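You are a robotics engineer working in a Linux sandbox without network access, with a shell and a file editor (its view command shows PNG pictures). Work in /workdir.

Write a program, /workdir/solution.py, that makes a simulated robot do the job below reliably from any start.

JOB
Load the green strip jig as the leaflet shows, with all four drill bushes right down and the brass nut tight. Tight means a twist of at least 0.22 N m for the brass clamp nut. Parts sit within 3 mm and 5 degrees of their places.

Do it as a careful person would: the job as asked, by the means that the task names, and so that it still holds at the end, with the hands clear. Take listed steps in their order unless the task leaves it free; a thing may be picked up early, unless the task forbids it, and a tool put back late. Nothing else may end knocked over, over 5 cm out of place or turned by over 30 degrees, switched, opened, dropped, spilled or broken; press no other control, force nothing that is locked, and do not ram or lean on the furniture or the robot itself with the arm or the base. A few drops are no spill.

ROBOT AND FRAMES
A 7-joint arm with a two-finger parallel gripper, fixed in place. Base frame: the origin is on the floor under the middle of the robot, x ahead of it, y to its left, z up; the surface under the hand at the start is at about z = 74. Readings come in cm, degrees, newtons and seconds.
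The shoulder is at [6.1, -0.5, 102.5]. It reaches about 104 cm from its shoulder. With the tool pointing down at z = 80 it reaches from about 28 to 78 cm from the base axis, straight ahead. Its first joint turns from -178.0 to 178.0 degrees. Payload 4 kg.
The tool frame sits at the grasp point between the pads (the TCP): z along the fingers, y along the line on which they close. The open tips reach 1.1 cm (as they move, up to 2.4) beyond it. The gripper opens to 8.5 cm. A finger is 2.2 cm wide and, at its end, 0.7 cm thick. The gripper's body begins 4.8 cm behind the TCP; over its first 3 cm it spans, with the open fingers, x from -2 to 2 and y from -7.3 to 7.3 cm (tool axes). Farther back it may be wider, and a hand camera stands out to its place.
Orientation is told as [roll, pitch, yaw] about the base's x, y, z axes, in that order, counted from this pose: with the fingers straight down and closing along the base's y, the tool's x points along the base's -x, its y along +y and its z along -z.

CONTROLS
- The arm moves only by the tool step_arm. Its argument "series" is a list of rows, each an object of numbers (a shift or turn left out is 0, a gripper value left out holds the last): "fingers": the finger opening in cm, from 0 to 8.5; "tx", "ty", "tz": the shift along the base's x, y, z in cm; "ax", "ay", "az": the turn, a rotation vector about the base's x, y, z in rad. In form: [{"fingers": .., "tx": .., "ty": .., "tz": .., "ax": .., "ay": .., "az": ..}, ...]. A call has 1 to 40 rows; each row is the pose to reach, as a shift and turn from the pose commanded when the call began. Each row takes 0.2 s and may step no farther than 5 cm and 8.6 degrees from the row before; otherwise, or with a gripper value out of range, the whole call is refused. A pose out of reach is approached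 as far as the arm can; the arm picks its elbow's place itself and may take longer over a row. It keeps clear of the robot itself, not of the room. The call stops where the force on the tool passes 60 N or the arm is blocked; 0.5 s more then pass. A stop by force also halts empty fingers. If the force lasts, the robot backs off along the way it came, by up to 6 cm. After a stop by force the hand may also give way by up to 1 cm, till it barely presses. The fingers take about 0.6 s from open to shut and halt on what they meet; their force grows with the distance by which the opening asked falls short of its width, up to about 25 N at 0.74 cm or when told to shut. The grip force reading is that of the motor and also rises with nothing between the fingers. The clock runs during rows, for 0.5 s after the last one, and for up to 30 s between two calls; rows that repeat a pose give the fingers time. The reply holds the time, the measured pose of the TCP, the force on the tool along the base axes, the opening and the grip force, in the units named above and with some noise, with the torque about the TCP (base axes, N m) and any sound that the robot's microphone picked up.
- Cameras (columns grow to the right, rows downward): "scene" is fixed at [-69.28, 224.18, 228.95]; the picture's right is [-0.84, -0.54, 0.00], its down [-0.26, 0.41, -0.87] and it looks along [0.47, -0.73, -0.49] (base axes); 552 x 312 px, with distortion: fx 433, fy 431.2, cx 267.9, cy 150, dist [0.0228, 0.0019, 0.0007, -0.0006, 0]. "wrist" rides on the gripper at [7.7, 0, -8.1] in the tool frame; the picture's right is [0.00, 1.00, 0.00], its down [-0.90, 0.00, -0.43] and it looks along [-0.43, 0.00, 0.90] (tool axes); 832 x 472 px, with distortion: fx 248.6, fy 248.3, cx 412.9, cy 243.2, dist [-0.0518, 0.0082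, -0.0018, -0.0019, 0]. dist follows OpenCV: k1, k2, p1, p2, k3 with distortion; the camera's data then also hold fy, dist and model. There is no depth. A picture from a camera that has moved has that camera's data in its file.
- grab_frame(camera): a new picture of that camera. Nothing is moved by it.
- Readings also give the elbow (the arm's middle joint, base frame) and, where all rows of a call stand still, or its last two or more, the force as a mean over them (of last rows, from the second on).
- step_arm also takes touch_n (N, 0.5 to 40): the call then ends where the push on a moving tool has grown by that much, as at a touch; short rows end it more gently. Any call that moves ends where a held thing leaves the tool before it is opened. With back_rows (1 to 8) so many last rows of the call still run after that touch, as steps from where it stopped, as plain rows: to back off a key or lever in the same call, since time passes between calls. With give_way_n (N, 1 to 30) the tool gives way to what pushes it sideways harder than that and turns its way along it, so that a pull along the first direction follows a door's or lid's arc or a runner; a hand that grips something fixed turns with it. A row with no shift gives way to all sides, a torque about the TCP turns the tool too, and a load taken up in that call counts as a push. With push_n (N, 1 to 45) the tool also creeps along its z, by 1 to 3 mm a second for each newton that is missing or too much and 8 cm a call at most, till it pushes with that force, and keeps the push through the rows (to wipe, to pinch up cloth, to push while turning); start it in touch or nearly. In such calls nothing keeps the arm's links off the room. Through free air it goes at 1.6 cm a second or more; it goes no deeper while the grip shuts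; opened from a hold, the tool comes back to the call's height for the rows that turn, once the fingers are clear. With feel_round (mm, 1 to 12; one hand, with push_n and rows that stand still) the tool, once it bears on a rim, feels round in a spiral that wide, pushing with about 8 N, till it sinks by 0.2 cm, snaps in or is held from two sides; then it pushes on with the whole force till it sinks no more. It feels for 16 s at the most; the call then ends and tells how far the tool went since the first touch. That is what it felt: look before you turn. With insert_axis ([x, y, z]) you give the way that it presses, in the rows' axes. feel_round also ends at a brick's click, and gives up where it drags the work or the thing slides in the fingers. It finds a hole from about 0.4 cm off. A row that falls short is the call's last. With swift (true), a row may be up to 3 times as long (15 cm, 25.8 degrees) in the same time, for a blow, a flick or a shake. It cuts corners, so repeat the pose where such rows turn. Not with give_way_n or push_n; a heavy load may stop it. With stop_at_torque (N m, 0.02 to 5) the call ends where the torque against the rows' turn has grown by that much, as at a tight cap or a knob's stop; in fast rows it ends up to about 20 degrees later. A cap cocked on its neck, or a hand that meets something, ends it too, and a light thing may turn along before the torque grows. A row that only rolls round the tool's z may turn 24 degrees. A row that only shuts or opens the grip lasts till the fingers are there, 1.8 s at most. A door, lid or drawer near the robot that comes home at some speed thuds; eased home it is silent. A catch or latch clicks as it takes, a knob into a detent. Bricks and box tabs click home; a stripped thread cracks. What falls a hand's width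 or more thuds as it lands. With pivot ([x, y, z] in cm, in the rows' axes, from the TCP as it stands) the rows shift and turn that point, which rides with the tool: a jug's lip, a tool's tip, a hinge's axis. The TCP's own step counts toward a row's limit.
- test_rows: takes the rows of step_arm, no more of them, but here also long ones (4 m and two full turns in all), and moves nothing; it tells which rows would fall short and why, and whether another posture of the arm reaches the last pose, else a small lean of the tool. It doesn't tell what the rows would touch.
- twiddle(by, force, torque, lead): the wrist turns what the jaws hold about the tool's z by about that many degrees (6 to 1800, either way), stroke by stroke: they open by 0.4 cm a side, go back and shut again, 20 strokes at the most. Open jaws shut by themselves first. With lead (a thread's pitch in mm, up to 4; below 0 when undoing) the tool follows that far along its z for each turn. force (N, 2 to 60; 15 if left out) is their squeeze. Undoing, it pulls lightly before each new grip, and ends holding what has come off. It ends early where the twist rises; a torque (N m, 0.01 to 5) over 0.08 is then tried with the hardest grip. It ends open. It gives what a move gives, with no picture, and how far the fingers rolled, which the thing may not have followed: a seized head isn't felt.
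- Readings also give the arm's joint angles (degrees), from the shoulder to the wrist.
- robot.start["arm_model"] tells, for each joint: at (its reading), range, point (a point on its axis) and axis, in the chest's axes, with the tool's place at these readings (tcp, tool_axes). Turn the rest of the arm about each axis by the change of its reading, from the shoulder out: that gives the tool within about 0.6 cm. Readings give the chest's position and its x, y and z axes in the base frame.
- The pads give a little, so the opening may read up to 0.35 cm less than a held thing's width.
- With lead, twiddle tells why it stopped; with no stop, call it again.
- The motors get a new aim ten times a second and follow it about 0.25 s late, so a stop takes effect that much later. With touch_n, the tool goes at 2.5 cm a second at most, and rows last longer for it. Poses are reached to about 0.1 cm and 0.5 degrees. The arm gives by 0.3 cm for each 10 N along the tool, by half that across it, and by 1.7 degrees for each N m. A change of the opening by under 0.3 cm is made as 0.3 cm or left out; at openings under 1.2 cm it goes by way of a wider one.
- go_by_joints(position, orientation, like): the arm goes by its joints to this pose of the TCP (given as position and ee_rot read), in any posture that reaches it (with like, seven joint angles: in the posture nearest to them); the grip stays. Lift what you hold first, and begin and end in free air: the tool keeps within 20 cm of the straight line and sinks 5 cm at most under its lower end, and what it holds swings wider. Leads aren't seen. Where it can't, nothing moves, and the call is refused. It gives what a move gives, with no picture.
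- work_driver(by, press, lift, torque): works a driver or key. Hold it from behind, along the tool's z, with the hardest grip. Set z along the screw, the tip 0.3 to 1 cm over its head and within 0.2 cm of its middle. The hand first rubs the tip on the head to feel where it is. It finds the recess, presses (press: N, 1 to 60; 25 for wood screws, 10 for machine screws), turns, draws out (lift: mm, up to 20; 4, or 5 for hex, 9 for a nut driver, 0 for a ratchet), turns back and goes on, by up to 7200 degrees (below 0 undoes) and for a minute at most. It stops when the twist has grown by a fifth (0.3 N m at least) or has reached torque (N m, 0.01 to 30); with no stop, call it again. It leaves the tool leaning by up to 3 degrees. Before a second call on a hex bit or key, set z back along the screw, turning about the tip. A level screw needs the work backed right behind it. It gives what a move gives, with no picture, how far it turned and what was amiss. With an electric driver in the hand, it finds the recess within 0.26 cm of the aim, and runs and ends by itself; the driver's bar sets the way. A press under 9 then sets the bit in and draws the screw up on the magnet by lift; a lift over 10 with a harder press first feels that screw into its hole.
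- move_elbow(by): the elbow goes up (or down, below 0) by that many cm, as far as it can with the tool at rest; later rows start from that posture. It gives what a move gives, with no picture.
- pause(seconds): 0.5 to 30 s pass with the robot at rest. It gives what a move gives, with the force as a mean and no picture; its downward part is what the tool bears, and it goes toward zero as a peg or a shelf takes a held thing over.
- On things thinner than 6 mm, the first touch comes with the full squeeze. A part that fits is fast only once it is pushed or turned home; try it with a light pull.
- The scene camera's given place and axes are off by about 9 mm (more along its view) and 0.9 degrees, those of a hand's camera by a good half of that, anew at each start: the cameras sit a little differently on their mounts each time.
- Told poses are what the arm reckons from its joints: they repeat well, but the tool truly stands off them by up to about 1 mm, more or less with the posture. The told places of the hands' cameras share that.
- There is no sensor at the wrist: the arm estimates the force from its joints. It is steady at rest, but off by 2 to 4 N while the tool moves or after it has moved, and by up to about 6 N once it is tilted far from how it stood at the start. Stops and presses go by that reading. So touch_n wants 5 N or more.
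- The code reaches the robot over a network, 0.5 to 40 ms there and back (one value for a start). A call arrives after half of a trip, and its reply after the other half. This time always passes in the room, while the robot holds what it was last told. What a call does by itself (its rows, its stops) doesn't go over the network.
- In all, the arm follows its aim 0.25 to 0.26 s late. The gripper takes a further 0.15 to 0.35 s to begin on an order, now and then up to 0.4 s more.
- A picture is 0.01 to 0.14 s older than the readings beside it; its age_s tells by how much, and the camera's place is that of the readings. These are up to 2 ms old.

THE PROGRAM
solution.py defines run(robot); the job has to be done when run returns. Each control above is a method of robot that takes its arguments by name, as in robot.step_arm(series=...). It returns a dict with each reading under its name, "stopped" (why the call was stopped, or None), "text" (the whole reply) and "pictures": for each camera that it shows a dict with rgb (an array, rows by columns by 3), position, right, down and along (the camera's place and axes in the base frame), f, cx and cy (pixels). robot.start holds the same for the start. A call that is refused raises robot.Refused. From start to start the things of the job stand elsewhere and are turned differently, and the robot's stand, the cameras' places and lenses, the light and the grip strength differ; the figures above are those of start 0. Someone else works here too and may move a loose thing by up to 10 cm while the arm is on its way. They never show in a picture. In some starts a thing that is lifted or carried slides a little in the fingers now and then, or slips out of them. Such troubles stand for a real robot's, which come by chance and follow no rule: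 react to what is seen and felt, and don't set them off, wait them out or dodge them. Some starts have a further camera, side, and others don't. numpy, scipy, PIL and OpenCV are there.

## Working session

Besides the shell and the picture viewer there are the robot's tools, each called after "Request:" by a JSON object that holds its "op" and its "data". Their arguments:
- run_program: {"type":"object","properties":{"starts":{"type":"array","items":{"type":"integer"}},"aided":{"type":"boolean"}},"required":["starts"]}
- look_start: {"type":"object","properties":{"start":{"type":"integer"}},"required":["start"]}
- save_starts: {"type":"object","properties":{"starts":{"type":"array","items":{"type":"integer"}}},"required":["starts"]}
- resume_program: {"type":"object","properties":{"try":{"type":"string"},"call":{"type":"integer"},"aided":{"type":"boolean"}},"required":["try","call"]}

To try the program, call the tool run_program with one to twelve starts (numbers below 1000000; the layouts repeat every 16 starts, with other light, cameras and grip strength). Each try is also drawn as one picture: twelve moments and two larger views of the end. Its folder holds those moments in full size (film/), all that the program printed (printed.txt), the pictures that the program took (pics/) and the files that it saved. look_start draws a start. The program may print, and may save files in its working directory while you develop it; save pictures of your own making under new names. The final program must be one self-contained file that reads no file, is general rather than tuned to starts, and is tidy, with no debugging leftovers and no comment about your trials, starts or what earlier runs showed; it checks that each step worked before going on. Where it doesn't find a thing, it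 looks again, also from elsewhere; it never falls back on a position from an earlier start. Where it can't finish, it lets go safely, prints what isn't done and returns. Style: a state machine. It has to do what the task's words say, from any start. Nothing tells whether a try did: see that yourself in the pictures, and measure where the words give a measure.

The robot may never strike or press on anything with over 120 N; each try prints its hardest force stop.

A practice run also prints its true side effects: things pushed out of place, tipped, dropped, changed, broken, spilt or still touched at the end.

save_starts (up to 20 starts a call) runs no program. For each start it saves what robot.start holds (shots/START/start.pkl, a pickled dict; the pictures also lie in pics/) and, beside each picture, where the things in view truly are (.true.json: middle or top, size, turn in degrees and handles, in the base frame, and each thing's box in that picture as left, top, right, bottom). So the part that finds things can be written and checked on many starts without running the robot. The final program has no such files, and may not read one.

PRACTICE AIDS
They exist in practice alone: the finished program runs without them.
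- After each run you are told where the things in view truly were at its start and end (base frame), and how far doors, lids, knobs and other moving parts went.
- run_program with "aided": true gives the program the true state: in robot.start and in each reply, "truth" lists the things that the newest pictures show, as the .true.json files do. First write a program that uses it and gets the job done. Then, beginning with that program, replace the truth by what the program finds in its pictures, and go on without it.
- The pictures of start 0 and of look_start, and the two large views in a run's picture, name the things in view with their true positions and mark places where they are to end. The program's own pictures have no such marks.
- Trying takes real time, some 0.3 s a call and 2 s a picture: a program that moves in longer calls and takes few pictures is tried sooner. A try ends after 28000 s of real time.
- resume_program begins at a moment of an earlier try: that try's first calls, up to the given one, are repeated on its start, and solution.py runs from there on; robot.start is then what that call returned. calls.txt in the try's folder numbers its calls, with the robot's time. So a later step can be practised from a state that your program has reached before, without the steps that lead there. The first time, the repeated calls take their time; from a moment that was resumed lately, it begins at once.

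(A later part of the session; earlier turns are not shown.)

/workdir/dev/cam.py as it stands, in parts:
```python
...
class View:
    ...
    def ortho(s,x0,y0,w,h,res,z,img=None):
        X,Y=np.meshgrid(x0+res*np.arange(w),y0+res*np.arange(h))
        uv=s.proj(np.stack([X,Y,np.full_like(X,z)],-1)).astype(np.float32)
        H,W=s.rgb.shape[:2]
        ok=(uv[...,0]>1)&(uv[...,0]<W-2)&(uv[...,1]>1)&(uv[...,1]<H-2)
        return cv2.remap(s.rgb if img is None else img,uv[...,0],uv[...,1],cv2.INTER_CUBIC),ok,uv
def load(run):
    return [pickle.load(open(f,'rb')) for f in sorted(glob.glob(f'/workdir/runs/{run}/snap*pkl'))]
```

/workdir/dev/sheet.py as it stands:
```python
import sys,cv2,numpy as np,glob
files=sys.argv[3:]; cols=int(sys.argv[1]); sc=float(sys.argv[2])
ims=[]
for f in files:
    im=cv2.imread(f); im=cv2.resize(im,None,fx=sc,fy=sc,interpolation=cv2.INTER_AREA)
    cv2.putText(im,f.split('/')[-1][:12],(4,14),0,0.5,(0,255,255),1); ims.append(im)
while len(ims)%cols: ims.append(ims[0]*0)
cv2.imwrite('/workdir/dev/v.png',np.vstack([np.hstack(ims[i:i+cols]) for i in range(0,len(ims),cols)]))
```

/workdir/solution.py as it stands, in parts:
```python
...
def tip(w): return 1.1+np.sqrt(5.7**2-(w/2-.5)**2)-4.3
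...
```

```bash
cd /workdir; grep -E "^(go|top)" runs/006_start0/printed.txt | head -48 | cut -c1-120; tail -12 runs/006_start0/calls.txt; python3 dev/sheet.py 4 0.5 $(ls runs/006_start0/pics/*wrist.png | tail -n 28)
```

```text
go [58  5 87] -> [57.97, 5.01, 86.94] [0.1, -0.3, -89.7] [-0.2, 0.8, 0.7] 5.48 0.0 None [-13.2, 42.9, -32.7, 84.8, 25.7,
go [55.94 -1.61 77.86] -> [55.86, -1.57, 77.77] [0.3, -0.1, -89.9] [-1.6, 1.2, -0.3] 3.99 0.0 None [-19.9, 48.6, -29.7, 
go [55.94 -1.61 77.86] -> [55.87, -1.57, 77.78] [0.3, -0.1, -89.9] [-1.0, 1.0, -0.1] 2.31 24.7 None [-19.9, 48.6, -29.7,
go [65.93 16.21 82.76] -> [65.88, 16.23, 82.71] [0.3, -0.1, -89.9] [-0.4, 0.1, 1.0] 2.31 25.1 None [2.4, 57.0, -29.8, 62
go [65.93 16.21 80.96] -> [65.87, 16.24, 81.0] [0.4, 0.0, -89.9] [1.4, 2.6, 2.2] 2.31 24.6 None [2.4, 58.0, -29.4, 63.4,
top at [65.87       16.24       79.74314575] None
go [ 70.94 -15.11  78.46] -> [70.84, -15.17, 78.35] [0.2, 0.0, -89.9] [-0.3, -0.1, -0.1] 4.03 0.3 None [-23.6, 66.5, -30
go [ 70.94 -15.11  78.46] -> [70.86, -15.18, 78.39] [0.2, 0.0, -89.9] [-0.7, -0.6, 0.3] 2.41 24.9 None [-23.6, 66.6, -30
go [65.93  3.89 82.76] -> [65.82, 3.84, 82.72] [0.2, 0.0, -89.9] [-0.3, 0.4, 0.6] 2.41 25.2 None [-10.9, 54.8, -31.3, 68
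go [65.93  3.89 80.96] -> [65.89, 3.85, 81.04] [0.2, -0.1, -89.9] [-1.1, -0.3, 3.3] 2.41 24.8 None [-10.7, 56.0, -30.7, 
top at [65.89        3.85       79.78314575] None
go [ 65.24 -20.11  77.88] -> [65.17, -20.11, 77.84] [0.4, -0.1, -179.9] [0.6, -0.2, 0.7] 3.6 0.1 None [-23.6, 58.4, -11.
go [ 65.24 -20.11  77.88] -> [65.17, -20.12, 77.84] [0.4, -0.1, -179.9] [0.3, -0.3, 0.6] 1.91 24.9 None [-23.6, 58.4, -1
go [66.01 13.31 82.78] -> [65.94, 13.27, 82.69] [0.3, -0.3, -90.2] [-0.9, 1.1, -0.2] 1.91 24.7 None [-0.7, 56.3, -30.2, 
go [66.01 13.31 80.98] -> [65.97, 13.27, 81.1] [0.3, -0.2, -90.2] [-3.4, -0.1, 3.4] 1.91 24.4 None [-0.7, 57.4, -29.8, 6
top at [65.97       13.27       79.82197217] None
go [ 62.64 -27.91  77.88] -> [62.51, -27.96, 77.78] [0.4, -0.2, -90.2] [-0.2, 1.2, 0.5] 3.7 0.1 None [-39.6, 62.3, -31.6
go [ 62.64 -27.91  77.88] -> [62.52, -27.97, 77.81] [0.4, -0.2, -90.2] [-0.2, 1.4, 0.7] 1.95 25.3 None [-39.6, 62.3, -31
go [65.93  6.71 82.78] -> [65.88, 6.68, 82.74] [0.4, -0.2, -90.2] [-0.4, -0.3, -0.4] 1.95 25.0 None [-7.8, 54.9, -30.9, 
go [65.93  6.71 80.98] -> [65.88, 6.72, 81.08] [0.4, -0.2, -90.2] [0.0, 1.1, 2.7] 1.95 25.3 None [-7.6, 56.1, -30.3, 68.
top at [65.88        6.72       79.80197217] None
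go [ 62 -12  88] -> [61.91, -12.05, 87.94] [0.0, -0.2, 164.9] [-0.2, 1.2, 1.0] 3.17 0.1 None [-16.6, 44.3, -8.3, 72.3, 6
go [ 79.83 -20.15  76.83] -> [79.74, -20.13, 76.7] [0.2, 15.0, 164.9] [-0.4, 0.0, 0.0] 4.36 0.0 None [-17.2, 68.7, -5.9,
go [ 79.83 -20.15  76.83] -> [79.74, -20.13, 76.71] [0.2, 15.0, 164.9] [-0.5, -0.2, 0.2] 2.81 25.3 None [-17.2, 68.6, -5
go [65.93  9.38 84.73] -> [65.83, 9.38, 84.63] [0.2, 15.0, -89.8] [0.4, -0.2, -0.5] 2.81 24.3 None [-16.3, 56.0, -38.9, 
go [65.93  9.38 81.13] -> [65.89, 9.3, 81.37] [0.3, 15.0, -89.9] [0.6, -3.0, 4.4] 2.81 24.4 None [-16.2, 58.4, -37.8, 69
top at [65.89        9.92854177 79.93954923] None
go [55 -5 88] -> [54.89, -5.08, 88.05] [0.5, 0.0, -90.1] [-1.7, 0.4, 0.3] 3.99 0.2 None [-27.1, 38.7, -34.2, 91.2, 24.7,
go [ 48.14 -20.01  76.67] -> [48.07, -20.02, 76.58] [0.4, 0.0, -90.1] [-0.7, 1.2, -0.4] 5.02 0.1 None [-44.2, 47.0, -28.
go [ 48.14 -20.01  76.67] -> [48.08, -20.01, 76.61] [0.1, -0.3, -90.0] [0.0, 1.4, 0.5] 3.4 24.6 None [-43.8, 47.0, -28.7
go [65.93 10.01 84.57] -> [65.87, 9.99, 84.49] [0.3, -0.1, -90.1] [-0.2, 0.4, -0.3] 3.4 24.5 None [-3.9, 54.0, -29.8, 65
go [65.93 10.01 83.17] -> [65.93, 9.97, 83.52] [0.4, -0.1, -90.1] [2.0, -1.0, 4.0] 3.4 24.9 None [-3.9, 54.6, -29.5, 65.
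top at [65.93        9.97       82.64774731] None
go [65.95  9.94 88.55] -> [65.91, 9.93, 88.58] [-0.3, -1.2, 121.0] [-0.6, 0.3, 0.6] 5.12 0.0 None [14.6, 48.4, 12.9, 62.
139 186.7 s step_arm
140 186.8 s grab_frame
141 188.9 s step_arm
142 188.9 s grab_frame
143 254.8 s twiddle
144 254.8 s grab_frame
145 315.7 s twiddle
146 315.7 s grab_frame
147 369.3 s twiddle
148 369.4 s grab_frame
149 370.7 s step_arm
150 370.8 s grab_frame
```

View /workdir/dev/v.png

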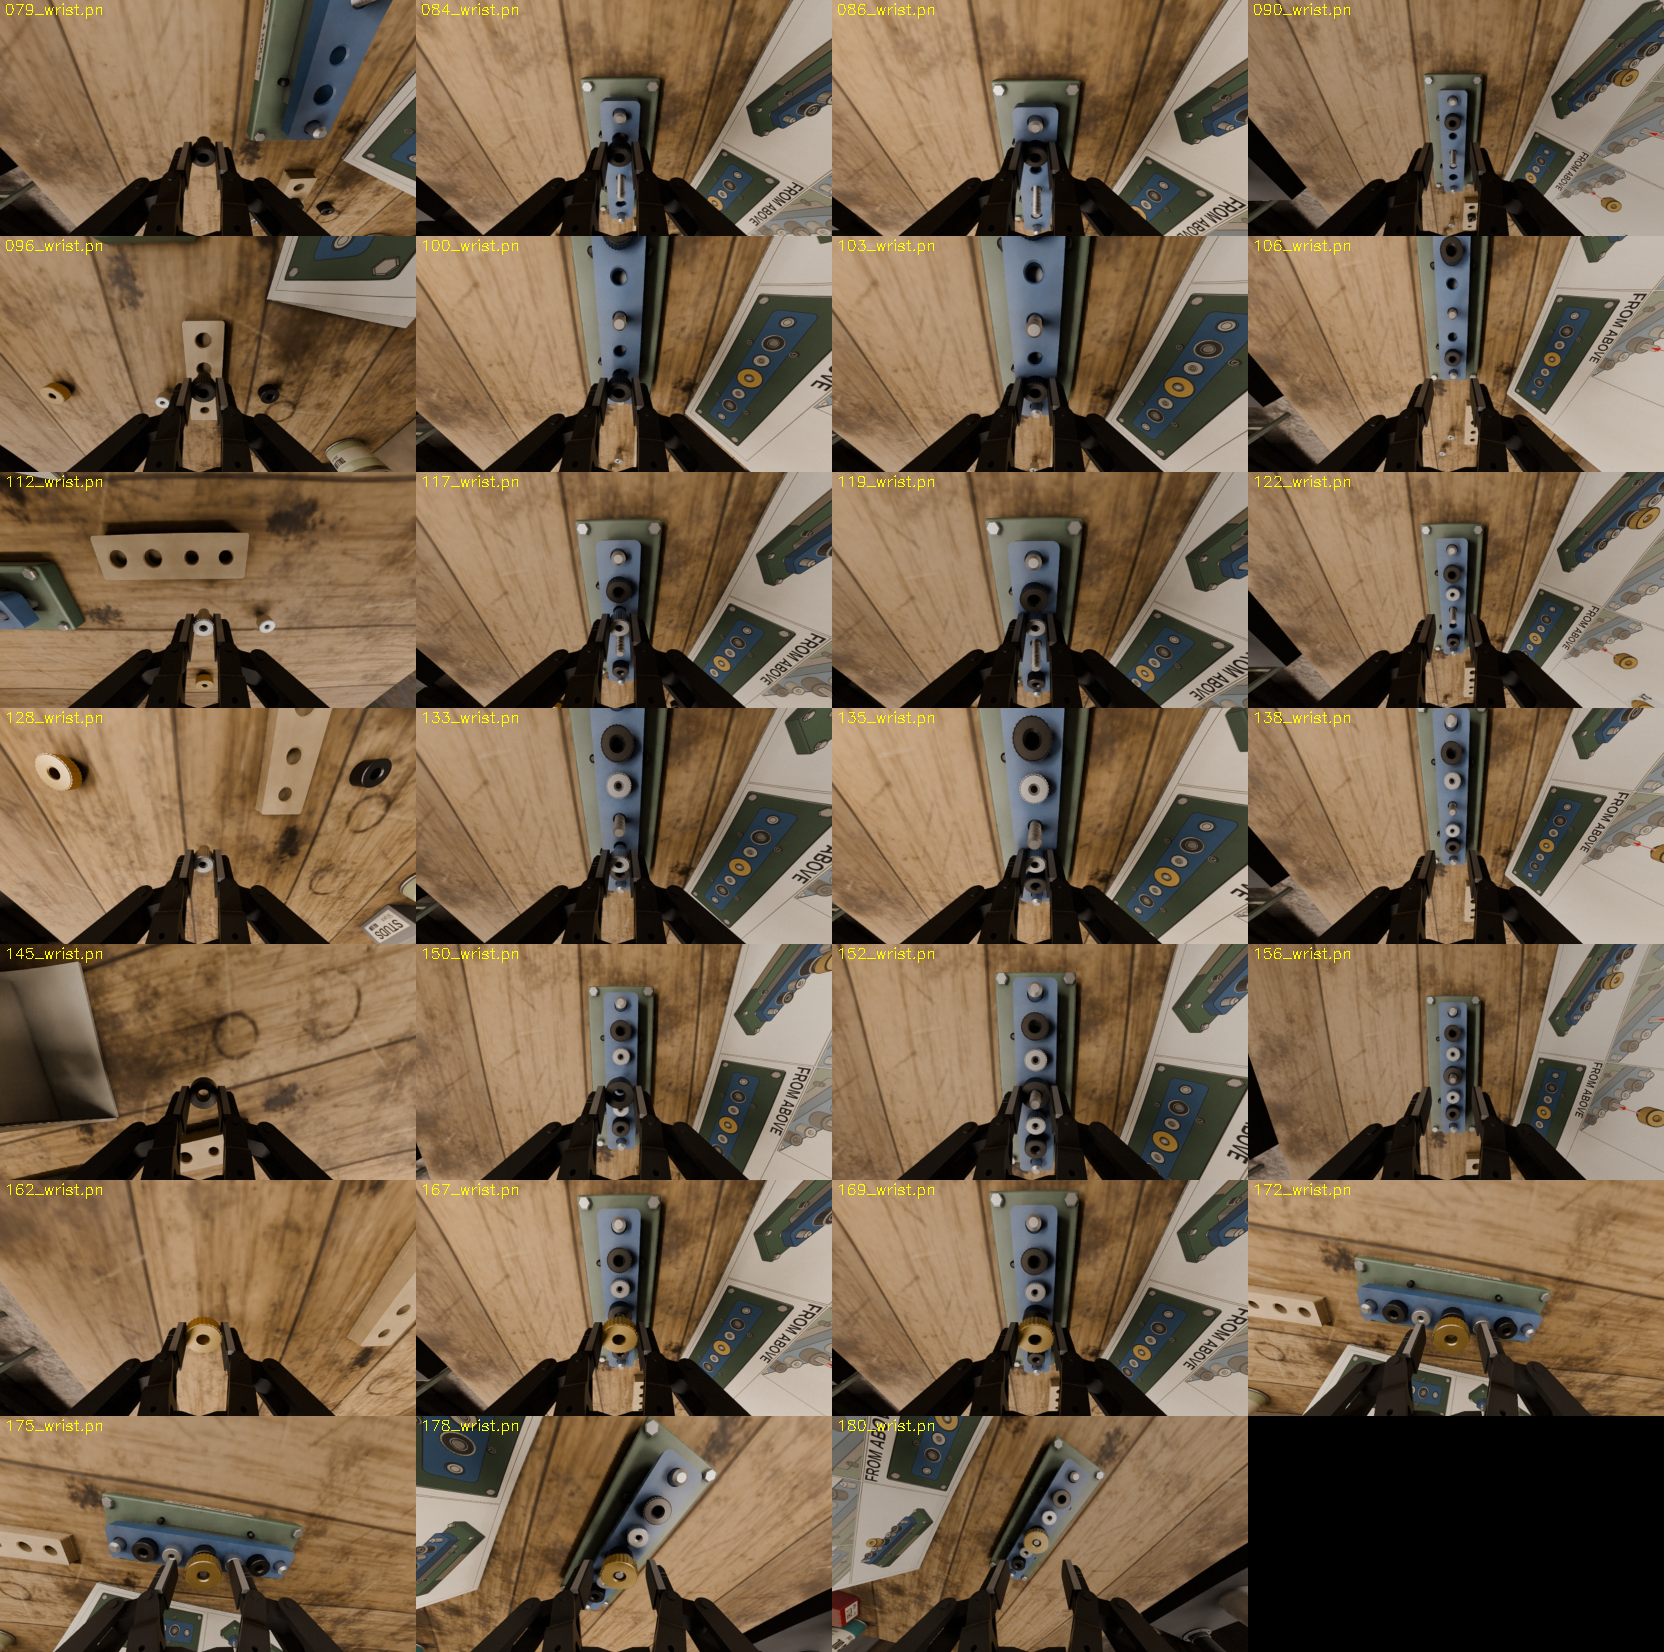

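```bash
cd /workdir
cat dev/base.py > solution.py; cat >> solution.py <<'E'
def run(robot):
    r=robot.pause(seconds=1); print(r['position'],r['ee_rot'],r['ft_torque'])
    r=robot.step_arm(series=[dict(tz=-3),dict(tz=-6),dict(tz=-6)])
    r=robot.pause(seconds=1); print('open',r['position'],r['ee_rot'],r['ft_torque'],r['wrist_force'])
    for s in (-1,-1,-1,1,1,1,1,1,-1,-1):
        r=robot.step_arm(series=[dict(az=np.radians(s))]*3); print('free',s,r['ee_rot'],r['ft_torque'])
    r=robot.step_arm(series=[dict(fingers=0)]); print('shut',r['ee_rot'],r['ft_torque'],r['grip_width'],r['grip_force'])
    for s in [-1]*10+[1]*25:
        r=robot.step_arm(series=[dict(az=np.radians(s))]*3); print('turn',s,r['ee_rot'],r['ft_torque'],r['stopped'],[l for l in r['text'].split('\n') if 'sound' in l or 'heard' in l])
        if r['ft_torque'][2]>0.6: break
    for s in [1]*10:
        r=robot.step_arm(series=[dict(az=np.radians(s))]*3); print('turn',s,r['ee_rot'],r['ft_torque'],r['stopped'])
E
```

```text
(no output)
```

Request:
{"op": "resume_program", "data": {"try": "006_start0", "call": 149, "aided": true}}

```text
start 0: the program ran to its end; ended at 440 s after 59 calls; force stops 0; side effects: jig nut is still touched; picture: runs/007_start0/film.png
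truly, at the start (base frame, cm): steel wear strip middle [54.3, 31.0, 74.6], turned 28.0 degrees; blue bush plate middle [74.4, 45.5, 74.7], turned 19.0 degrees; large drill bush middle [56.0, -1.7, 75.3], turned -137.0 degrees; large drill bush middle [71.0, -15.2, 75.9], turned -90.0 degrees; small drill bush middle [65.3, -20.2, 75.3], turned -15.0 degrees; small drill bush middle [62.7, -28.0, 75.3], turned 170.0 degrees; clamp collar middle [80.5, -20.4, 74.7], turned 169.0 degrees; brass clamp nut middle [48.2, -20.1, 74.9], turned 122.0 degrees
truly, at the end (base frame, cm): steel wear strip middle [66.0, 9.9, 76.6], turned 90.0 degrees; blue bush plate middle [66.0, 10.0, 77.9], turned 90.0 degrees; large drill bush middle [66.0, 16.2, 78.6], turned -136.0 degrees; large drill bush middle [65.9, 3.8, 78.6], turned -90.0 degrees; small drill bush middle [66.0, 6.7, 78.6], turned 169.0 degrees; clamp collar middle [66.0, 10.0, 79.3], turned -85.0 degrees; brass clamp nut middle [66.0, 10.0, 80.9], turned 129.0 degrees; leaflet middle [90.6, 11.8, 87.3], turned -99.0 degrees; drill bush block middle [70.9, -17.0, 74.9], turned -90.0 degrees
3, 0.02] 3.27 25.0
turn -1 [-0.2, -1.2, 120.6] [0.18, -0.46, 0.2] None []
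turn -1 [-0.1, -1.2, 119.5] [0.18, -0.32, 0.27] None []
turn -1 [-0.1, -1.2, 118.5] [-0.07, -0.13, 0.37] None []
turn -1 [-0.1, -1.1, 117.8] [0.13, -0.42, 0.3] None []
turn -1 [-0.2, -1.1, 116.7] [0.0, 0.36, 0.31] None []
turn -1 [-0.1, -1.1, 115.7] [0.05, -0.15, 0.27] None []
turn -1 [-0.1, -1.1, 114.8] [-0.04, 0.31, 0.25] None []
turn -1 [-0.2, -1.1, 113.6] [0.01, -0.25, 0.18] None []
turn -1 [-0.2, -1.1, 112.6] [0.02, -0.39, 0.23] None []
turn -1 [-0.2, -1.1, 111.7] [0.06, 0.11, 0.19] None []
turn 1 [-0.1, -1.1, 112.0] [0.1, -0.26, -0.17] None []
turn 1 [-0.1, -1.1, 113.1] [0.11, -0.42, -0.11] None []
turn 1 [-0.2, -1.3, 114.1] [0.06, 0.22, -0.02] None []
turn 1 [-0.2, -1.4, 114.7] [0.08, -0.09, -0.19] None []
turn 1 [-0.1, -1.4, 115.6] [0.05, 0.03, -0.19] None []
turn 1 [0.0, -1.4, 116.7] [-0.1, 0.2, -0.32] None []
turn 1 [0.0, -1.4, 117.5] [0.05, -0.16, -0.46] None []
turn 1 [-0.1, -1.4, 118.8] [-0.01, -0.04, -0.3] None []
turn 1 [-0.2, -1.4, 119.5] [-0.16, 0.15, -0.48] None []
turn 1 [-0.1, -1.4, 120.7] [-0.05, 0.01, -0.51] None []
turn 1 [0.0, -1.4, 121.5] [-0.11, -0.44, -0.3] None []
turn 1 [-0.2, -1.3, 122.7] [-0.25, -0.13, -0.21] None []
turn 1 [-0.1, -1.3, 123.7] [0.04, -0.44, -0.15] None []
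turn 1 [-0.1, -1.4, 124.7] [0.1, -0.55, -0.18] None []
turn 1 [-0.1, -1.3, 125.8] [-0.23, -0.03, -0.33] None []
turn 1 [-0.1, -1.4, 126.6] [-0.01, -0.12, -0.28] None []
turn 1 [-0.1, -1.4, 127.7] [-0.15, -0.28, -0.2] None []
turn 1 [-0.1, -1.4, 128.9] [0.02, -0.34, -0.2] None []
turn 1 [-0.2, -1.2, 129.7] [-0.29, -0.01, -0.1] None []
turn 1 [-0.1, -1.3, 130.7] [-0.02, -0.42, -0.15] None []
turn 1 [-0.1, -1.3, 131.7] [0.1, -0.1, -0.14] None []
turn 1 [-0.1, -1.3, 132.9] [-0.05, 0.06, -0.13] None []
turn 1 [-0.1, -1.3, 133.7] [0.0, -0.29, -0.09] None []
turn 1 [-0.1, -1.3, 134.9] [-0.11, 0.13, -0.11] None []
turn 1 [-0.1, -1.4, 135.7] [-0.07, -0.05, -0.11] None []
turn 1 [-0.1, -1.4, 136.9] [-0.13, -0.07, -0.14] None
turn 1 [-0.1, -1.4, 137.8] [-0.13, 0.04, -0.15] None
turn 1 [-0.1, -1.4, 138.9] [-0.23, -0.19, -0.13] None
turn 1 [-0.1, -1.4, 139.8] [-0.05, -0.06, -0.13] None
turn 1 [-0.1, -1.4, 140.8] [-0.23, 0.15, 0.01] None
turn 1 [-0.2, -1.4, 141.9] [-0.23, 0.11, -0.05] None
turn 1 [-0.1, -1.4, 142.8] [-0.39, -0.02, -0.02] None
turn 1 [-0.2, -1.3, 143.8] [-0.39, 0.21, 0.03] None
turn 1 [-0.2, -1.4, 145.1] [-0.23, -0.01, -0.02] None
turn 1 [-0.2, -1.4, 146.0] [-0.15, -0.22, 0.01] None
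```

```bash
cd /workdir && cat runs/007*/printed.txt
```

```text
[65.93, 9.91, 88.58] [-0.3, -1.2, 121.0] [-0.05, -0.16, -0.05]
open [65.94, 9.93, 82.54] [-0.3, -1.2, 121.0] [0.14, -0.19, 0.04] [-1.3, -0.2, -0.3]
free -1 [-0.3, -1.2, 120.0] [0.19, -0.1, 0.0]
free -1 [-0.3, -1.2, 119.0] [0.27, -0.14, 0.02]
free -1 [-0.3, -1.2, 118.0] [0.06, 0.0, -0.02]
free 1 [-0.3, -1.2, 119.0] [0.12, -0.17, -0.01]
free 1 [-0.3, -1.2, 120.0] [0.14, -0.19, 0.01]
free 1 [-0.3, -1.2, 120.9] [0.05, -0.2, -0.02]
free 1 [-0.3, -1.2, 122.2] [0.05, -0.05, -0.04]
free 1 [-0.3, -1.2, 123.2] [-0.06, -0.12, -0.04]
free -1 [-0.3, -1.2, 122.2] [0.1, -0.14, -0.07]
free -1 [-0.3, -1.2, 121.2] [0.1, -0.14, -0.05]
shut [-0.2, -1.2, 121.2] [0.05, -0.33, 0.02] 3.27 25.0
turn -1 [-0.2, -1.2, 120.6] [0.18, -0.46, 0.2] None []
turn -1 [-0.1, -1.2, 119.5] [0.18, -0.32, 0.27] None []
turn -1 [-0.1, -1.2, 118.5] [-0.07, -0.13, 0.37] None []
turn -1 [-0.1, -1.1, 117.8] [0.13, -0.42, 0.3] None []
turn -1 [-0.2, -1.1, 116.7] [0.0, 0.36, 0.31] None []
turn -1 [-0.1, -1.1, 115.7] [0.05, -0.15, 0.27] None []
turn -1 [-0.1, -1.1, 114.8] [-0.04, 0.31, 0.25] None []
turn -1 [-0.2, -1.1, 113.6] [0.01, -0.25, 0.18] None []
turn -1 [-0.2, -1.1, 112.6] [0.02, -0.39, 0.23] None []
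turn -1 [-0.2, -1.1, 111.7] [0.06, 0.11, 0.19] None []
turn 1 [-0.1, -1.1, 112.0] [0.1, -0.26, -0.17] None []
turn 1 [-0.1, -1.1, 113.1] [0.11, -0.42, -0.11] None []
turn 1 [-0.2, -1.3, 114.1] [0.06, 0.22, -0.02] None []
turn 1 [-0.2, -1.4, 114.7] [0.08, -0.09, -0.19] None []
turn 1 [-0.1, -1.4, 115.6] [0.05, 0.03, -0.19] None []
turn 1 [0.0, -1.4, 116.7] [-0.1, 0.2, -0.32] None []
turn 1 [0.0, -1.4, 117.5] [0.05, -0.16, -0.46] None []
turn 1 [-0.1, -1.4, 118.8] [-0.01, -0.04, -0.3] None []
turn 1 [-0.2, -1.4, 119.5] [-0.16, 0.15, -0.48] None []
turn 1 [-0.1, -1.4, 120.7] [-0.05, 0.01, -0.51] None []
turn 1 [0.0, -1.4, 121.5] [-0.11, -0.44, -0.3] None []
turn 1 [-0.2, -1.3, 122.7] [-0.25, -0.13, -0.21] None []
turn 1 [-0.1, -1.3, 123.7] [0.04, -0.44, -0.15] None []
turn 1 [-0.1, -1.4, 124.7] [0.1, -0.55, -0.18] None []
turn 1 [-0.1, -1.3, 125.8] [-0.23, -0.03, -0.33] None []
turn 1 [-0.1, -1.4, 126.6] [-0.01, -0.12, -0.28] None []
turn 1 [-0.1, -1.4, 127.7] [-0.15, -0.28, -0.2] None []
turn 1 [-0.1, -1.4, 128.9] [0.02, -0.34, -0.2] None []
turn 1 [-0.2, -1.2, 129.7] [-0.29, -0.01, -0.1] None []
turn 1 [-0.1, -1.3, 130.7] [-0.02, -0.42, -0.15] None []
turn 1 [-0.1, -1.3, 131.7] [0.1, -0.1, -0.14] None []
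turn 1 [-0.1, -1.3, 132.9] [-0.05, 0.06, -0.13] None []
turn 1 [-0.1, -1.3, 133.7] [0.0, -0.29, -0.09] None []
turn 1 [-0.1, -1.3, 134.9] [-0.11, 0.13, -0.11] None []
turn 1 [-0.1, -1.4, 135.7] [-0.07, -0.05, -0.11] None []
turn 1 [-0.1, -1.4, 136.9] [-0.13, -0.07, -0.14] None
turn 1 [-0.1, -1.4, 137.8] [-0.13, 0.04, -0.15] None
turn 1 [-0.1, -1.4, 138.9] [-0.23, -0.19, -0.13] None
turn 1 [-0.1, -1.4, 139.8] [-0.05, -0.06, -0.13] None
turn 1 [-0.1, -1.4, 140.8] [-0.23, 0.15, 0.01] None
turn 1 [-0.2, -1.4, 141.9] [-0.23, 0.11, -0.05] None
turn 1 [-0.1, -1.4, 142.8] [-0.39, -0.02, -0.02] None
turn 1 [-0.2, -1.3, 143.8] [-0.39, 0.21, 0.03] None
turn 1 [-0.2, -1.4, 145.1] [-0.23, -0.01, -0.02] None
turn 1 [-0.2, -1.4, 146.0] [-0.15, -0.22, 0.01] None
```

```bash
cd /workdir && cat dev/base.py > solution.py; cat >> solution.py <<'E'
def nut(r): return [(t['centre'],t['yaw']) for t in r['truth'] if 'nut' in t['name']]
def run(robot):
    r=robot.step_arm(series=[dict(tz=-3),dict(tz=-6),dict(tz=-6)]); r=robot.grab_frame(camera='wrist'); print(nut(r))
    r=robot.step_arm(series=[dict(fingers=0)]); print('shut',r['ee_rot'],r['ft_torque'],r['grip_width'],r['grip_force'],nut(r))
    for s in [-2]*25:
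        r=robot.step_arm(series=[dict(az=np.radians(s))]*3); print('turn',s,r['ee_rot'],r['ft_torque'],r['grip_width'],nut(r))
    r=robot.step_arm(series=[dict(fingers=5)])
    for tq in (0.3,0.4,0.5,0.7,1.0):
        r=robot.twiddle(by=90,force=60,torque=tq,lead=1.5); print(tq,r['ee_rot'],r['fingers rolled'],r['strokes'],r['stopped'],nut(r),r['text'].split('\n')[-2:])
E
```

```text
(no output)
```

Request:
{"op": "resume_program", "data": {"try": "006_start0", "call": 149, "aided": true}}

```text
start 0: the program ran to its end; ended at 492 s after 34 calls; force stops 0; side effects: none; picture: runs/008_start0/film.png
truly, at the start (base frame, cm): steel wear strip middle [54.3, 31.0, 74.6], turned 28.0 degrees; blue bush plate middle [74.4, 45.5, 74.7], turned 19.0 degrees; large drill bush middle [56.0, -1.7, 75.3], turned -137.0 degrees; large drill bush middle [71.0, -15.2, 75.9], turned -90.0 degrees; small drill bush middle [65.3, -20.2, 75.3], turned -15.0 degrees; small drill bush middle [62.7, -28.0, 75.3], turned 170.0 degrees; clamp collar middle [80.5, -20.4, 74.7], turned 169.0 degrees; brass clamp nut middle [48.2, -20.1, 74.9], turned 122.0 degrees
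truly, at the end (base frame, cm): steel wear strip middle [66.0, 9.9, 76.6], turned 90.0 degrees; blue bush plate middle [66.0, 10.0, 77.9], turned 90.0 degrees; large drill bush middle [66.0, 16.2, 78.5], turned -136.0 degrees; large drill bush middle [65.9, 3.8, 78.5], turned -90.0 degrees; small drill bush middle [66.0, 13.3, 78.5], turned 75.0 degrees; small drill bush middle [66.0, 6.7, 78.5], turned 169.0 degrees; clamp collar middle [66.0, 10.0, 79.3], turned -85.0 degrees; brass clamp nut middle [66.0, 10.0, 80.9], turned 97.0 degrees; leaflet middle [90.6, 11.8, 87.3], turned -99.0 degrees; drill bush block middle [70.9, -17.0, 74.9], turned -90.0 degrees
0, 80.9], 102.0)]
turn -2 [-0.1, -1.1, 114.0] [0.03, -0.21, 0.38] 3.27 [([66.0, 10.0, 80.9], 101.0)]
turn -2 [-0.2, -1.1, 111.7] [-0.02, -0.26, 0.3] 3.33 [([66.0, 10.0, 80.9], 101.0)]
turn -2 [-0.2, -1.1, 109.6] [-0.01, 0.19, 0.39] 3.37 [([66.0, 10.0, 80.9], 101.0)]
turn -2 [-0.1, -1.0, 107.5] [-0.15, -0.21, 0.4] 3.37 [([66.0, 10.0, 80.9], 100.0)]
turn -2 [-0.5, -1.2, 105.7] [-0.18, 0.09, 0.29] 3.37 [([66.0, 10.0, 80.9], 100.0)]
turn -2 [-0.4, -1.1, 103.6] [-0.16, -0.07, 0.36] 3.37 [([66.0, 10.0, 80.9], 100.0)]
turn -2 [-0.3, -1.1, 101.2] [-0.05, 0.05, 0.13] 3.4 [([66.0, 10.0, 80.9], 100.0)]
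turn -2 [-0.2, -1.1, 99.5] [-0.1, -0.12, 0.23] 3.4 [([66.0, 10.0, 80.9], 100.0)]
turn -2 [-0.2, -1.1, 97.4] [0.09, 0.02, 0.28] 3.4 [([66.0, 10.0, 80.9], 100.0)]
turn -2 [-0.1, -1.1, 95.6] [0.0, -0.2, 0.26] 3.37 [([66.0, 10.0, 80.9], 100.0)]
turn -2 [-0.1, -1.3, 93.4] [0.06, -0.46, 0.01] 3.37 [([66.0, 10.0, 80.9], 100.0)]
turn -2 [0.0, -1.3, 91.4] [-0.14, 0.08, 0.04] 3.37 [([66.0, 10.0, 80.9], 100.0)]
turn -2 [0.1, -1.3, 89.4] [0.06, -0.33, -0.07] 3.33 [([66.0, 10.0, 80.9], 100.0)]
turn -2 [-0.1, -0.9, 87.3] [0.14, -0.19, -0.16] 3.33 [([66.0, 10.0, 80.9], 100.0)]
turn -2 [-0.2, -1.1, 85.4] [-0.04, -0.25, 0.03] 3.27 [([66.0, 10.0, 80.9], 100.0)]
turn -2 [-0.1, -1.1, 83.9] [-0.01, 0.15, 0.25] 3.27 [([66.0, 10.0, 80.9], 100.0)]
turn -2 [-0.1, -1.1, 81.9] [0.08, 0.32, 0.31] 3.33 [([66.0, 10.0, 80.9], 99.0)]
turn -2 [-0.1, -1.0, 80.0] [0.03, -0.02, 0.31] 3.33 [([66.0, 10.0, 80.9], 99.0)]
turn -2 [0.0, -1.1, 77.8] [0.03, -0.19, 0.22] 3.37 [([66.0, 10.0, 80.9], 99.0)]
turn -2 [0.0, -1.2, 75.7] [-0.01, -0.24, 0.09] 3.37 [([66.0, 10.0, 80.9], 99.0)]
turn -2 [-0.3, -1.2, 73.6] [0.05, -0.15, 0.18] 3.37 [([66.0, 10.0, 80.9], 99.0)]
turn -2 [-0.1, -1.3, 71.4] [-0.01, -0.34, 0.15] 3.4 [([66.0, 10.0, 80.9], 99.0)]
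0.3 [0.2, -1.5, 52.1] 15.0 2 the twist at the wrist rose to the torque asked for [([66.0, 10.0, 80.9], 98.0)] ['strokes: 2', 'stopped: the twist at the wrist rose to the torque asked for']
0.4 [0.2, -1.6, 51.5] 1.0 2 the twist at the wrist rose to the torque asked for [([66.0, 10.0, 80.9], 98.0)] ['strokes: 2', 'stopped: the twist at the wrist rose to the torque asked for']
0.5 [1.1, -1.3, 21.9] 90.0 2 None [([66.0, 10.0, 80.9], 98.0)] ['fingers rolled: 90.0', 'strokes: 2']
0.7 [0.5, -1.5, 52.7] 90.0 2 None [([66.0, 10.0, 80.9], 98.0)] ['fingers rolled: 90.0', 'strokes: 2']
1.0 [1.0, -1.4, 22.9] 90.0 2 None [([66.0, 10.0, 80.9], 97.0)] ['fingers rolled: 90.0', 'strokes: 2']
```

```bash
cd /workdir && head -12 runs/008*/printed.txt
```

```text
[([66.0, 10.0, 80.9], 106.0)]
shut [-0.3, -1.2, 121.0] [0.01, 0.24, -0.11] 3.27 24.6 [([66.0, 10.0, 80.9], 106.0)]
turn -2 [-0.2, -1.2, 119.6] [-0.04, 0.07, 0.31] 3.27 [([66.0, 10.0, 80.9], 105.0)]
turn -2 [-0.2, -1.1, 117.9] [0.03, -0.03, 0.29] 3.27 [([66.0, 10.0, 80.9], 104.0)]
turn -2 [-0.1, -1.1, 115.9] [0.14, -0.51, 0.45] 3.27 [([66.0, 10.0, 80.9], 102.0)]
turn -2 [-0.1, -1.1, 114.0] [0.03, -0.21, 0.38] 3.27 [([66.0, 10.0, 80.9], 101.0)]
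turn -2 [-0.2, -1.1, 111.7] [-0.02, -0.26, 0.3] 3.33 [([66.0, 10.0, 80.9], 101.0)]
turn -2 [-0.2, -1.1, 109.6] [-0.01, 0.19, 0.39] 3.37 [([66.0, 10.0, 80.9], 101.0)]
turn -2 [-0.1, -1.0, 107.5] [-0.15, -0.21, 0.4] 3.37 [([66.0, 10.0, 80.9], 100.0)]
turn -2 [-0.5, -1.2, 105.7] [-0.18, 0.09, 0.29] 3.37 [([66.0, 10.0, 80.9], 100.0)]
turn -2 [-0.4, -1.1, 103.6] [-0.16, -0.07, 0.36] 3.37 [([66.0, 10.0, 80.9], 100.0)]
turn -2 [-0.3, -1.1, 101.2] [-0.05, 0.05, 0.13] 3.4 [([66.0, 10.0, 80.9], 100.0)]
```

```bash
cd /workdir
python3 - <<'E'
import sys; sys.path.insert(0,'/workdir/dev')
from cam import *
import os
ims=[]
for s in sorted(int(x) for x in os.listdir('shots')):
    d=pickle.load(open(f'shots/{s}/start.pkl','rb')); v=View(d['pictures']['wrist'])
    im,ok,uv=v.ortho(-100,-100,400,400,0.5,76)
    X,Y=np.meshgrid(-100+.5*np.arange(400),-100+.5*np.arange(400))
    ok&=((np.stack([X,Y,X*0+76],-1)-v.p)@v.R[:,2])>1
    L=np.log(cv2.GaussianBlur(im,(0,0),1).astype(np.float32)+4)
    rad=np.hypot(X-6,Y); ok&=(rad>35)&(rad<95)
    lit=ok&(L.mean(2)>np.log(45))
    rb=L[...,0]-L[...,2]; gr=L[...,1]-L[...,0]; gb=L[...,1]-L[...,2]
    wood=lit&(rb>np.percentile(rb[lit],50))
    w=np.median(L[wood],0)
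    green=lit&(gr-(w[1]-w[0])>0.24)&(gb>0.03)
    green=cv2.morphologyEx(green.astype(np.uint8),cv2.MORPH_OPEN,np.ones((3,3),np.uint8))>0
    az=np.degrees(np.arctan2(Y[green],X[green]-6))
    print(s,np.exp(w).round(),(w[0]-w[2]).round(2),(w[1]-w[0]).round(2),green.sum(),np.median(az).round(),np.median(rad[green]).round())
    o=im[:,:,::-1].copy(); o[~ok]=0; o[green]=(255,0,255); ims.append(o[:,180:])
cv2.imwrite('dev/v.png',np.vstack([np.hstack(ims[i:i+8]) for i in range(0,16,8)]))
E
```

```text
0 [142. 108.  70.] 0.71 -0.27 1191 8.0 63.0
1 [168. 134.  96.] 0.56 -0.23 1290 11.0 65.0
2 [190. 163. 128.] 0.39 -0.15 1029 14.0 63.0
3 [137. 102.  62.] 0.79 -0.3 1605 17.0 83.0
4 [164. 119.  68.] 0.88 -0.32 2536 2.0 82.0
5 [180. 152. 119.] 0.41 -0.17 778 3.0 64.0
6 [155. 123.  84.] 0.61 -0.23 1217 11.0 64.0
7 [172. 148. 121.] 0.35 -0.15 171 -60.0 71.0
8 [152. 113.  71.] 0.76 -0.3 1303 11.0 60.0
9 [153. 124.  92.] 0.51 -0.21 784 9.0 55.0
10 [138. 110.  71.] 0.66 -0.23 1239 4.0 58.0
11 [154. 114.  69.] 0.8 -0.3 1678 20.0 76.0
12 [152. 120.  80.] 0.64 -0.24 1139 21.0 63.0
13 [162. 130.  90.] 0.59 -0.22 1473 25.0 70.0
14 [145. 112.  71.] 0.71 -0.26 1305 11.0 66.0
15 [152. 128.  91.] 0.51 -0.17 942 10.0 57.0
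16 [163. 126.  78.] 0.74 -0.26 1404 7.0 64.0
17 [153. 118.  80.] 0.65 -0.26 996 8.0 60.0
18 [121.  95.  62.] 0.67 -0.24 1820 14.0 78.0
19 [129. 104.  70.] 0.61 -0.22 953 15.0 65.0
20 [172. 127.  78.] 0.79 -0.3 1908 8.0 79.0
21 [176. 141.  95.] 0.62 -0.22 846 2.0 66.0
23 [184. 143.  96.] 0.65 -0.25 802 -66.0 68.0
37 [140. 103.  61.] 0.83 -0.31 1077 1.0 67.0
40 [156. 119.  75.] 0.73 -0.27 1263 13.0 60.0
43 [154. 127.  90.] 0.54 -0.19 1075 21.0 65.0
100 [161. 131.  85.] 0.64 -0.21 1126 0.0 57.0
1001 [143. 103.  63.] 0.82 -0.33 2527 4.0 78.0
5002 [144. 116.  81.] 0.58 -0.22 1237 6.0 58.0
77777 [143. 109.  69.] 0.73 -0.27 1289 9.0 63.0
123456 [151. 116.  76.] 0.69 -0.26 822 14.0 66.0
999999 [154. 123.  83.] 0.62 -0.22 1326 3.0 60.0
```

```bash
cd /workdir && cat dev/cam.py | sed '/^def load/,$d' > solution.py; cat >> solution.py <<'E'
R0=np.diag([-1.,1.,-1.])
def rot_of(r): return Rot.from_euler('xyz',r['ee_rot'],degrees=True).as_matrix()@R0
def att(h,pitch=0,roll=0):
    return Rot.from_euler('z',h+180,degrees=True).as_matrix()@Rot.from_euler('xy',[roll,pitch],degrees=True).as_matrix()@R0
def unit(a): return np.array([np.cos(np.radians(a)),np.sin(np.radians(a)),0])
AX=np.array([6.,0,0])
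class Arm:
    def __init__(s,robot):
        s.r=robot; s.last=robot.start; s.p=np.array(robot.start['position'],float); s.R=rot_of(robot.start); s.n=0; s.a=None
    def go(s,p,h,pitch=0,fingers=None):
        a=np.array([h,pitch],float); p=np.array(p,float)
        n=int(max(1,np.ceil(np.linalg.norm(p-s.p)/4.5),np.ceil(np.abs(a-s.a).sum()/8)))
        rows=[]
        for k in list(np.arange(1,n+1)/n)+[1,1]:
            d=(p-s.p)*k; rv=Rot.from_matrix(att(*(s.a+(a-s.a)*k))@s.R.T).as_rotvec()
            rows.append(dict(zip(('tx','ty','tz','ax','ay','az'),map(float,[*d,*rv]))))
        r=s.r.step_arm(series=rows); s.last=r; s.p=p; s.a=a; s.R=att(*a)
        print('go',np.round(p,2),a.round(),'err',(r['position']-p).round(2),r['stopped'],r['joint angles'])
    def cam(s,c,h,pitch): s.go(c-att(h,pitch)@[7.7,0,-8.1],h,pitch); s.snap()
    def snap(s,name=None):
        r=s.r.grab_frame(camera='wrist')
        pickle.dump(dict(pic=r['pictures']['wrist'],reading={k:v for k,v in s.last.items() if k!='pictures'},truth=r.get('truth')),open(f'snap_{name or "%02d"%s.n}.pkl','wb')); s.n+=1
        for t in r.get('truth',[]): s.truth[(t['name'],round(t['centre'][0]),round(t['centre'][1]))]=t
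    truth={}
def run(robot):
    v=View(robot.start['pictures']['wrist'])
    im,ok,uv=v.ortho(-100,-100,400,400,0.5,76)
    X,Y=np.meshgrid(-100+.5*np.arange(400),-100+.5*np.arange(400))
    ok&=((np.stack([X,Y,X*0+76],-1)-v.p)@v.R[:,2])>1
    L=np.log(cv2.GaussianBlur(im,(0,0),1).astype(np.float32)+4)
    rad=np.hypot(X-6,Y); ok&=(rad>35)&(rad<95)
    lit=ok&(L.mean(2)>np.log(45))
    rb=L[...,0]-L[...,2]; gr=L[...,1]-L[...,0]; gb=L[...,1]-L[...,2]
    w=np.median(L[lit&(rb>np.percentile(rb[lit],50))],0)
    green=lit&(gr-(w[1]-w[0])>0.24)&(gb>0.03)
    green=cv2.morphologyEx(green.astype(np.uint8),cv2.MORPH_OPEN,np.ones((3,3),np.uint8))>0
    az=float(np.median(np.degrees(np.arctan2(Y[green],X[green]-6))))
    a=Arm(robot)
    up=112-a.p[2]
    robot.step_arm(series=[dict(tz=float(up*k/3)) for k in (1,2,3)])
    p=AX+unit(az-22)*50+[0,0,105]; h=az-22+100
    r=robot.go_by_joints(position=p.tolist(),orientation=[0,0,(h+360)%360-180],like=[az-22,20,0,80,0,80,100])
    print(r['text'][:200],r['joint angles']); a.last=r; a.p=np.array(r['position']); a.R=rot_of(r); a.a=np.array([h,0.])
    a.go(p,h); a.snap()
    a.go(AX+unit(az)*52+[0,0,104],az,28); a.snap()
    a.go(AX+unit(az+22)*50+[0,0,105],az+22-100,0); a.snap()
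    for d in (45,27,9,-9,-27,-45):
        a.cam(AX+unit(az+d)*71+[0,0,100],az+d,20)
    for d in (-39,-13,13,39):
        a.cam(AX+unit(az+d)*52+[0,0,99],az+d,8)
    a.go(AX+unit(az+4)*58+[0,0,87],az+85,0); a.snap()
    a.go(AX+unit(az-4)*58+[0,0,87],az-85,0); a.snap()
    print(list(a.truth.values()))
    for t in list(a.truth.values()):
        if t['tilt']>5:
            c=np.array(t['centre']); b=np.degrees(np.arctan2(c[1],c[0]-6))
            for dh,pitch,off in ((0,25,[0,0,18]),(0,35,-7*unit(b)+[0,0,16]),(25,25,6*unit(b+90)+[0,0,17]),(-25,25,6*unit(b-90)+[0,0,17])):
                a.cam(c+off,b+dh,pitch)
E
```

```text
(no output)
```

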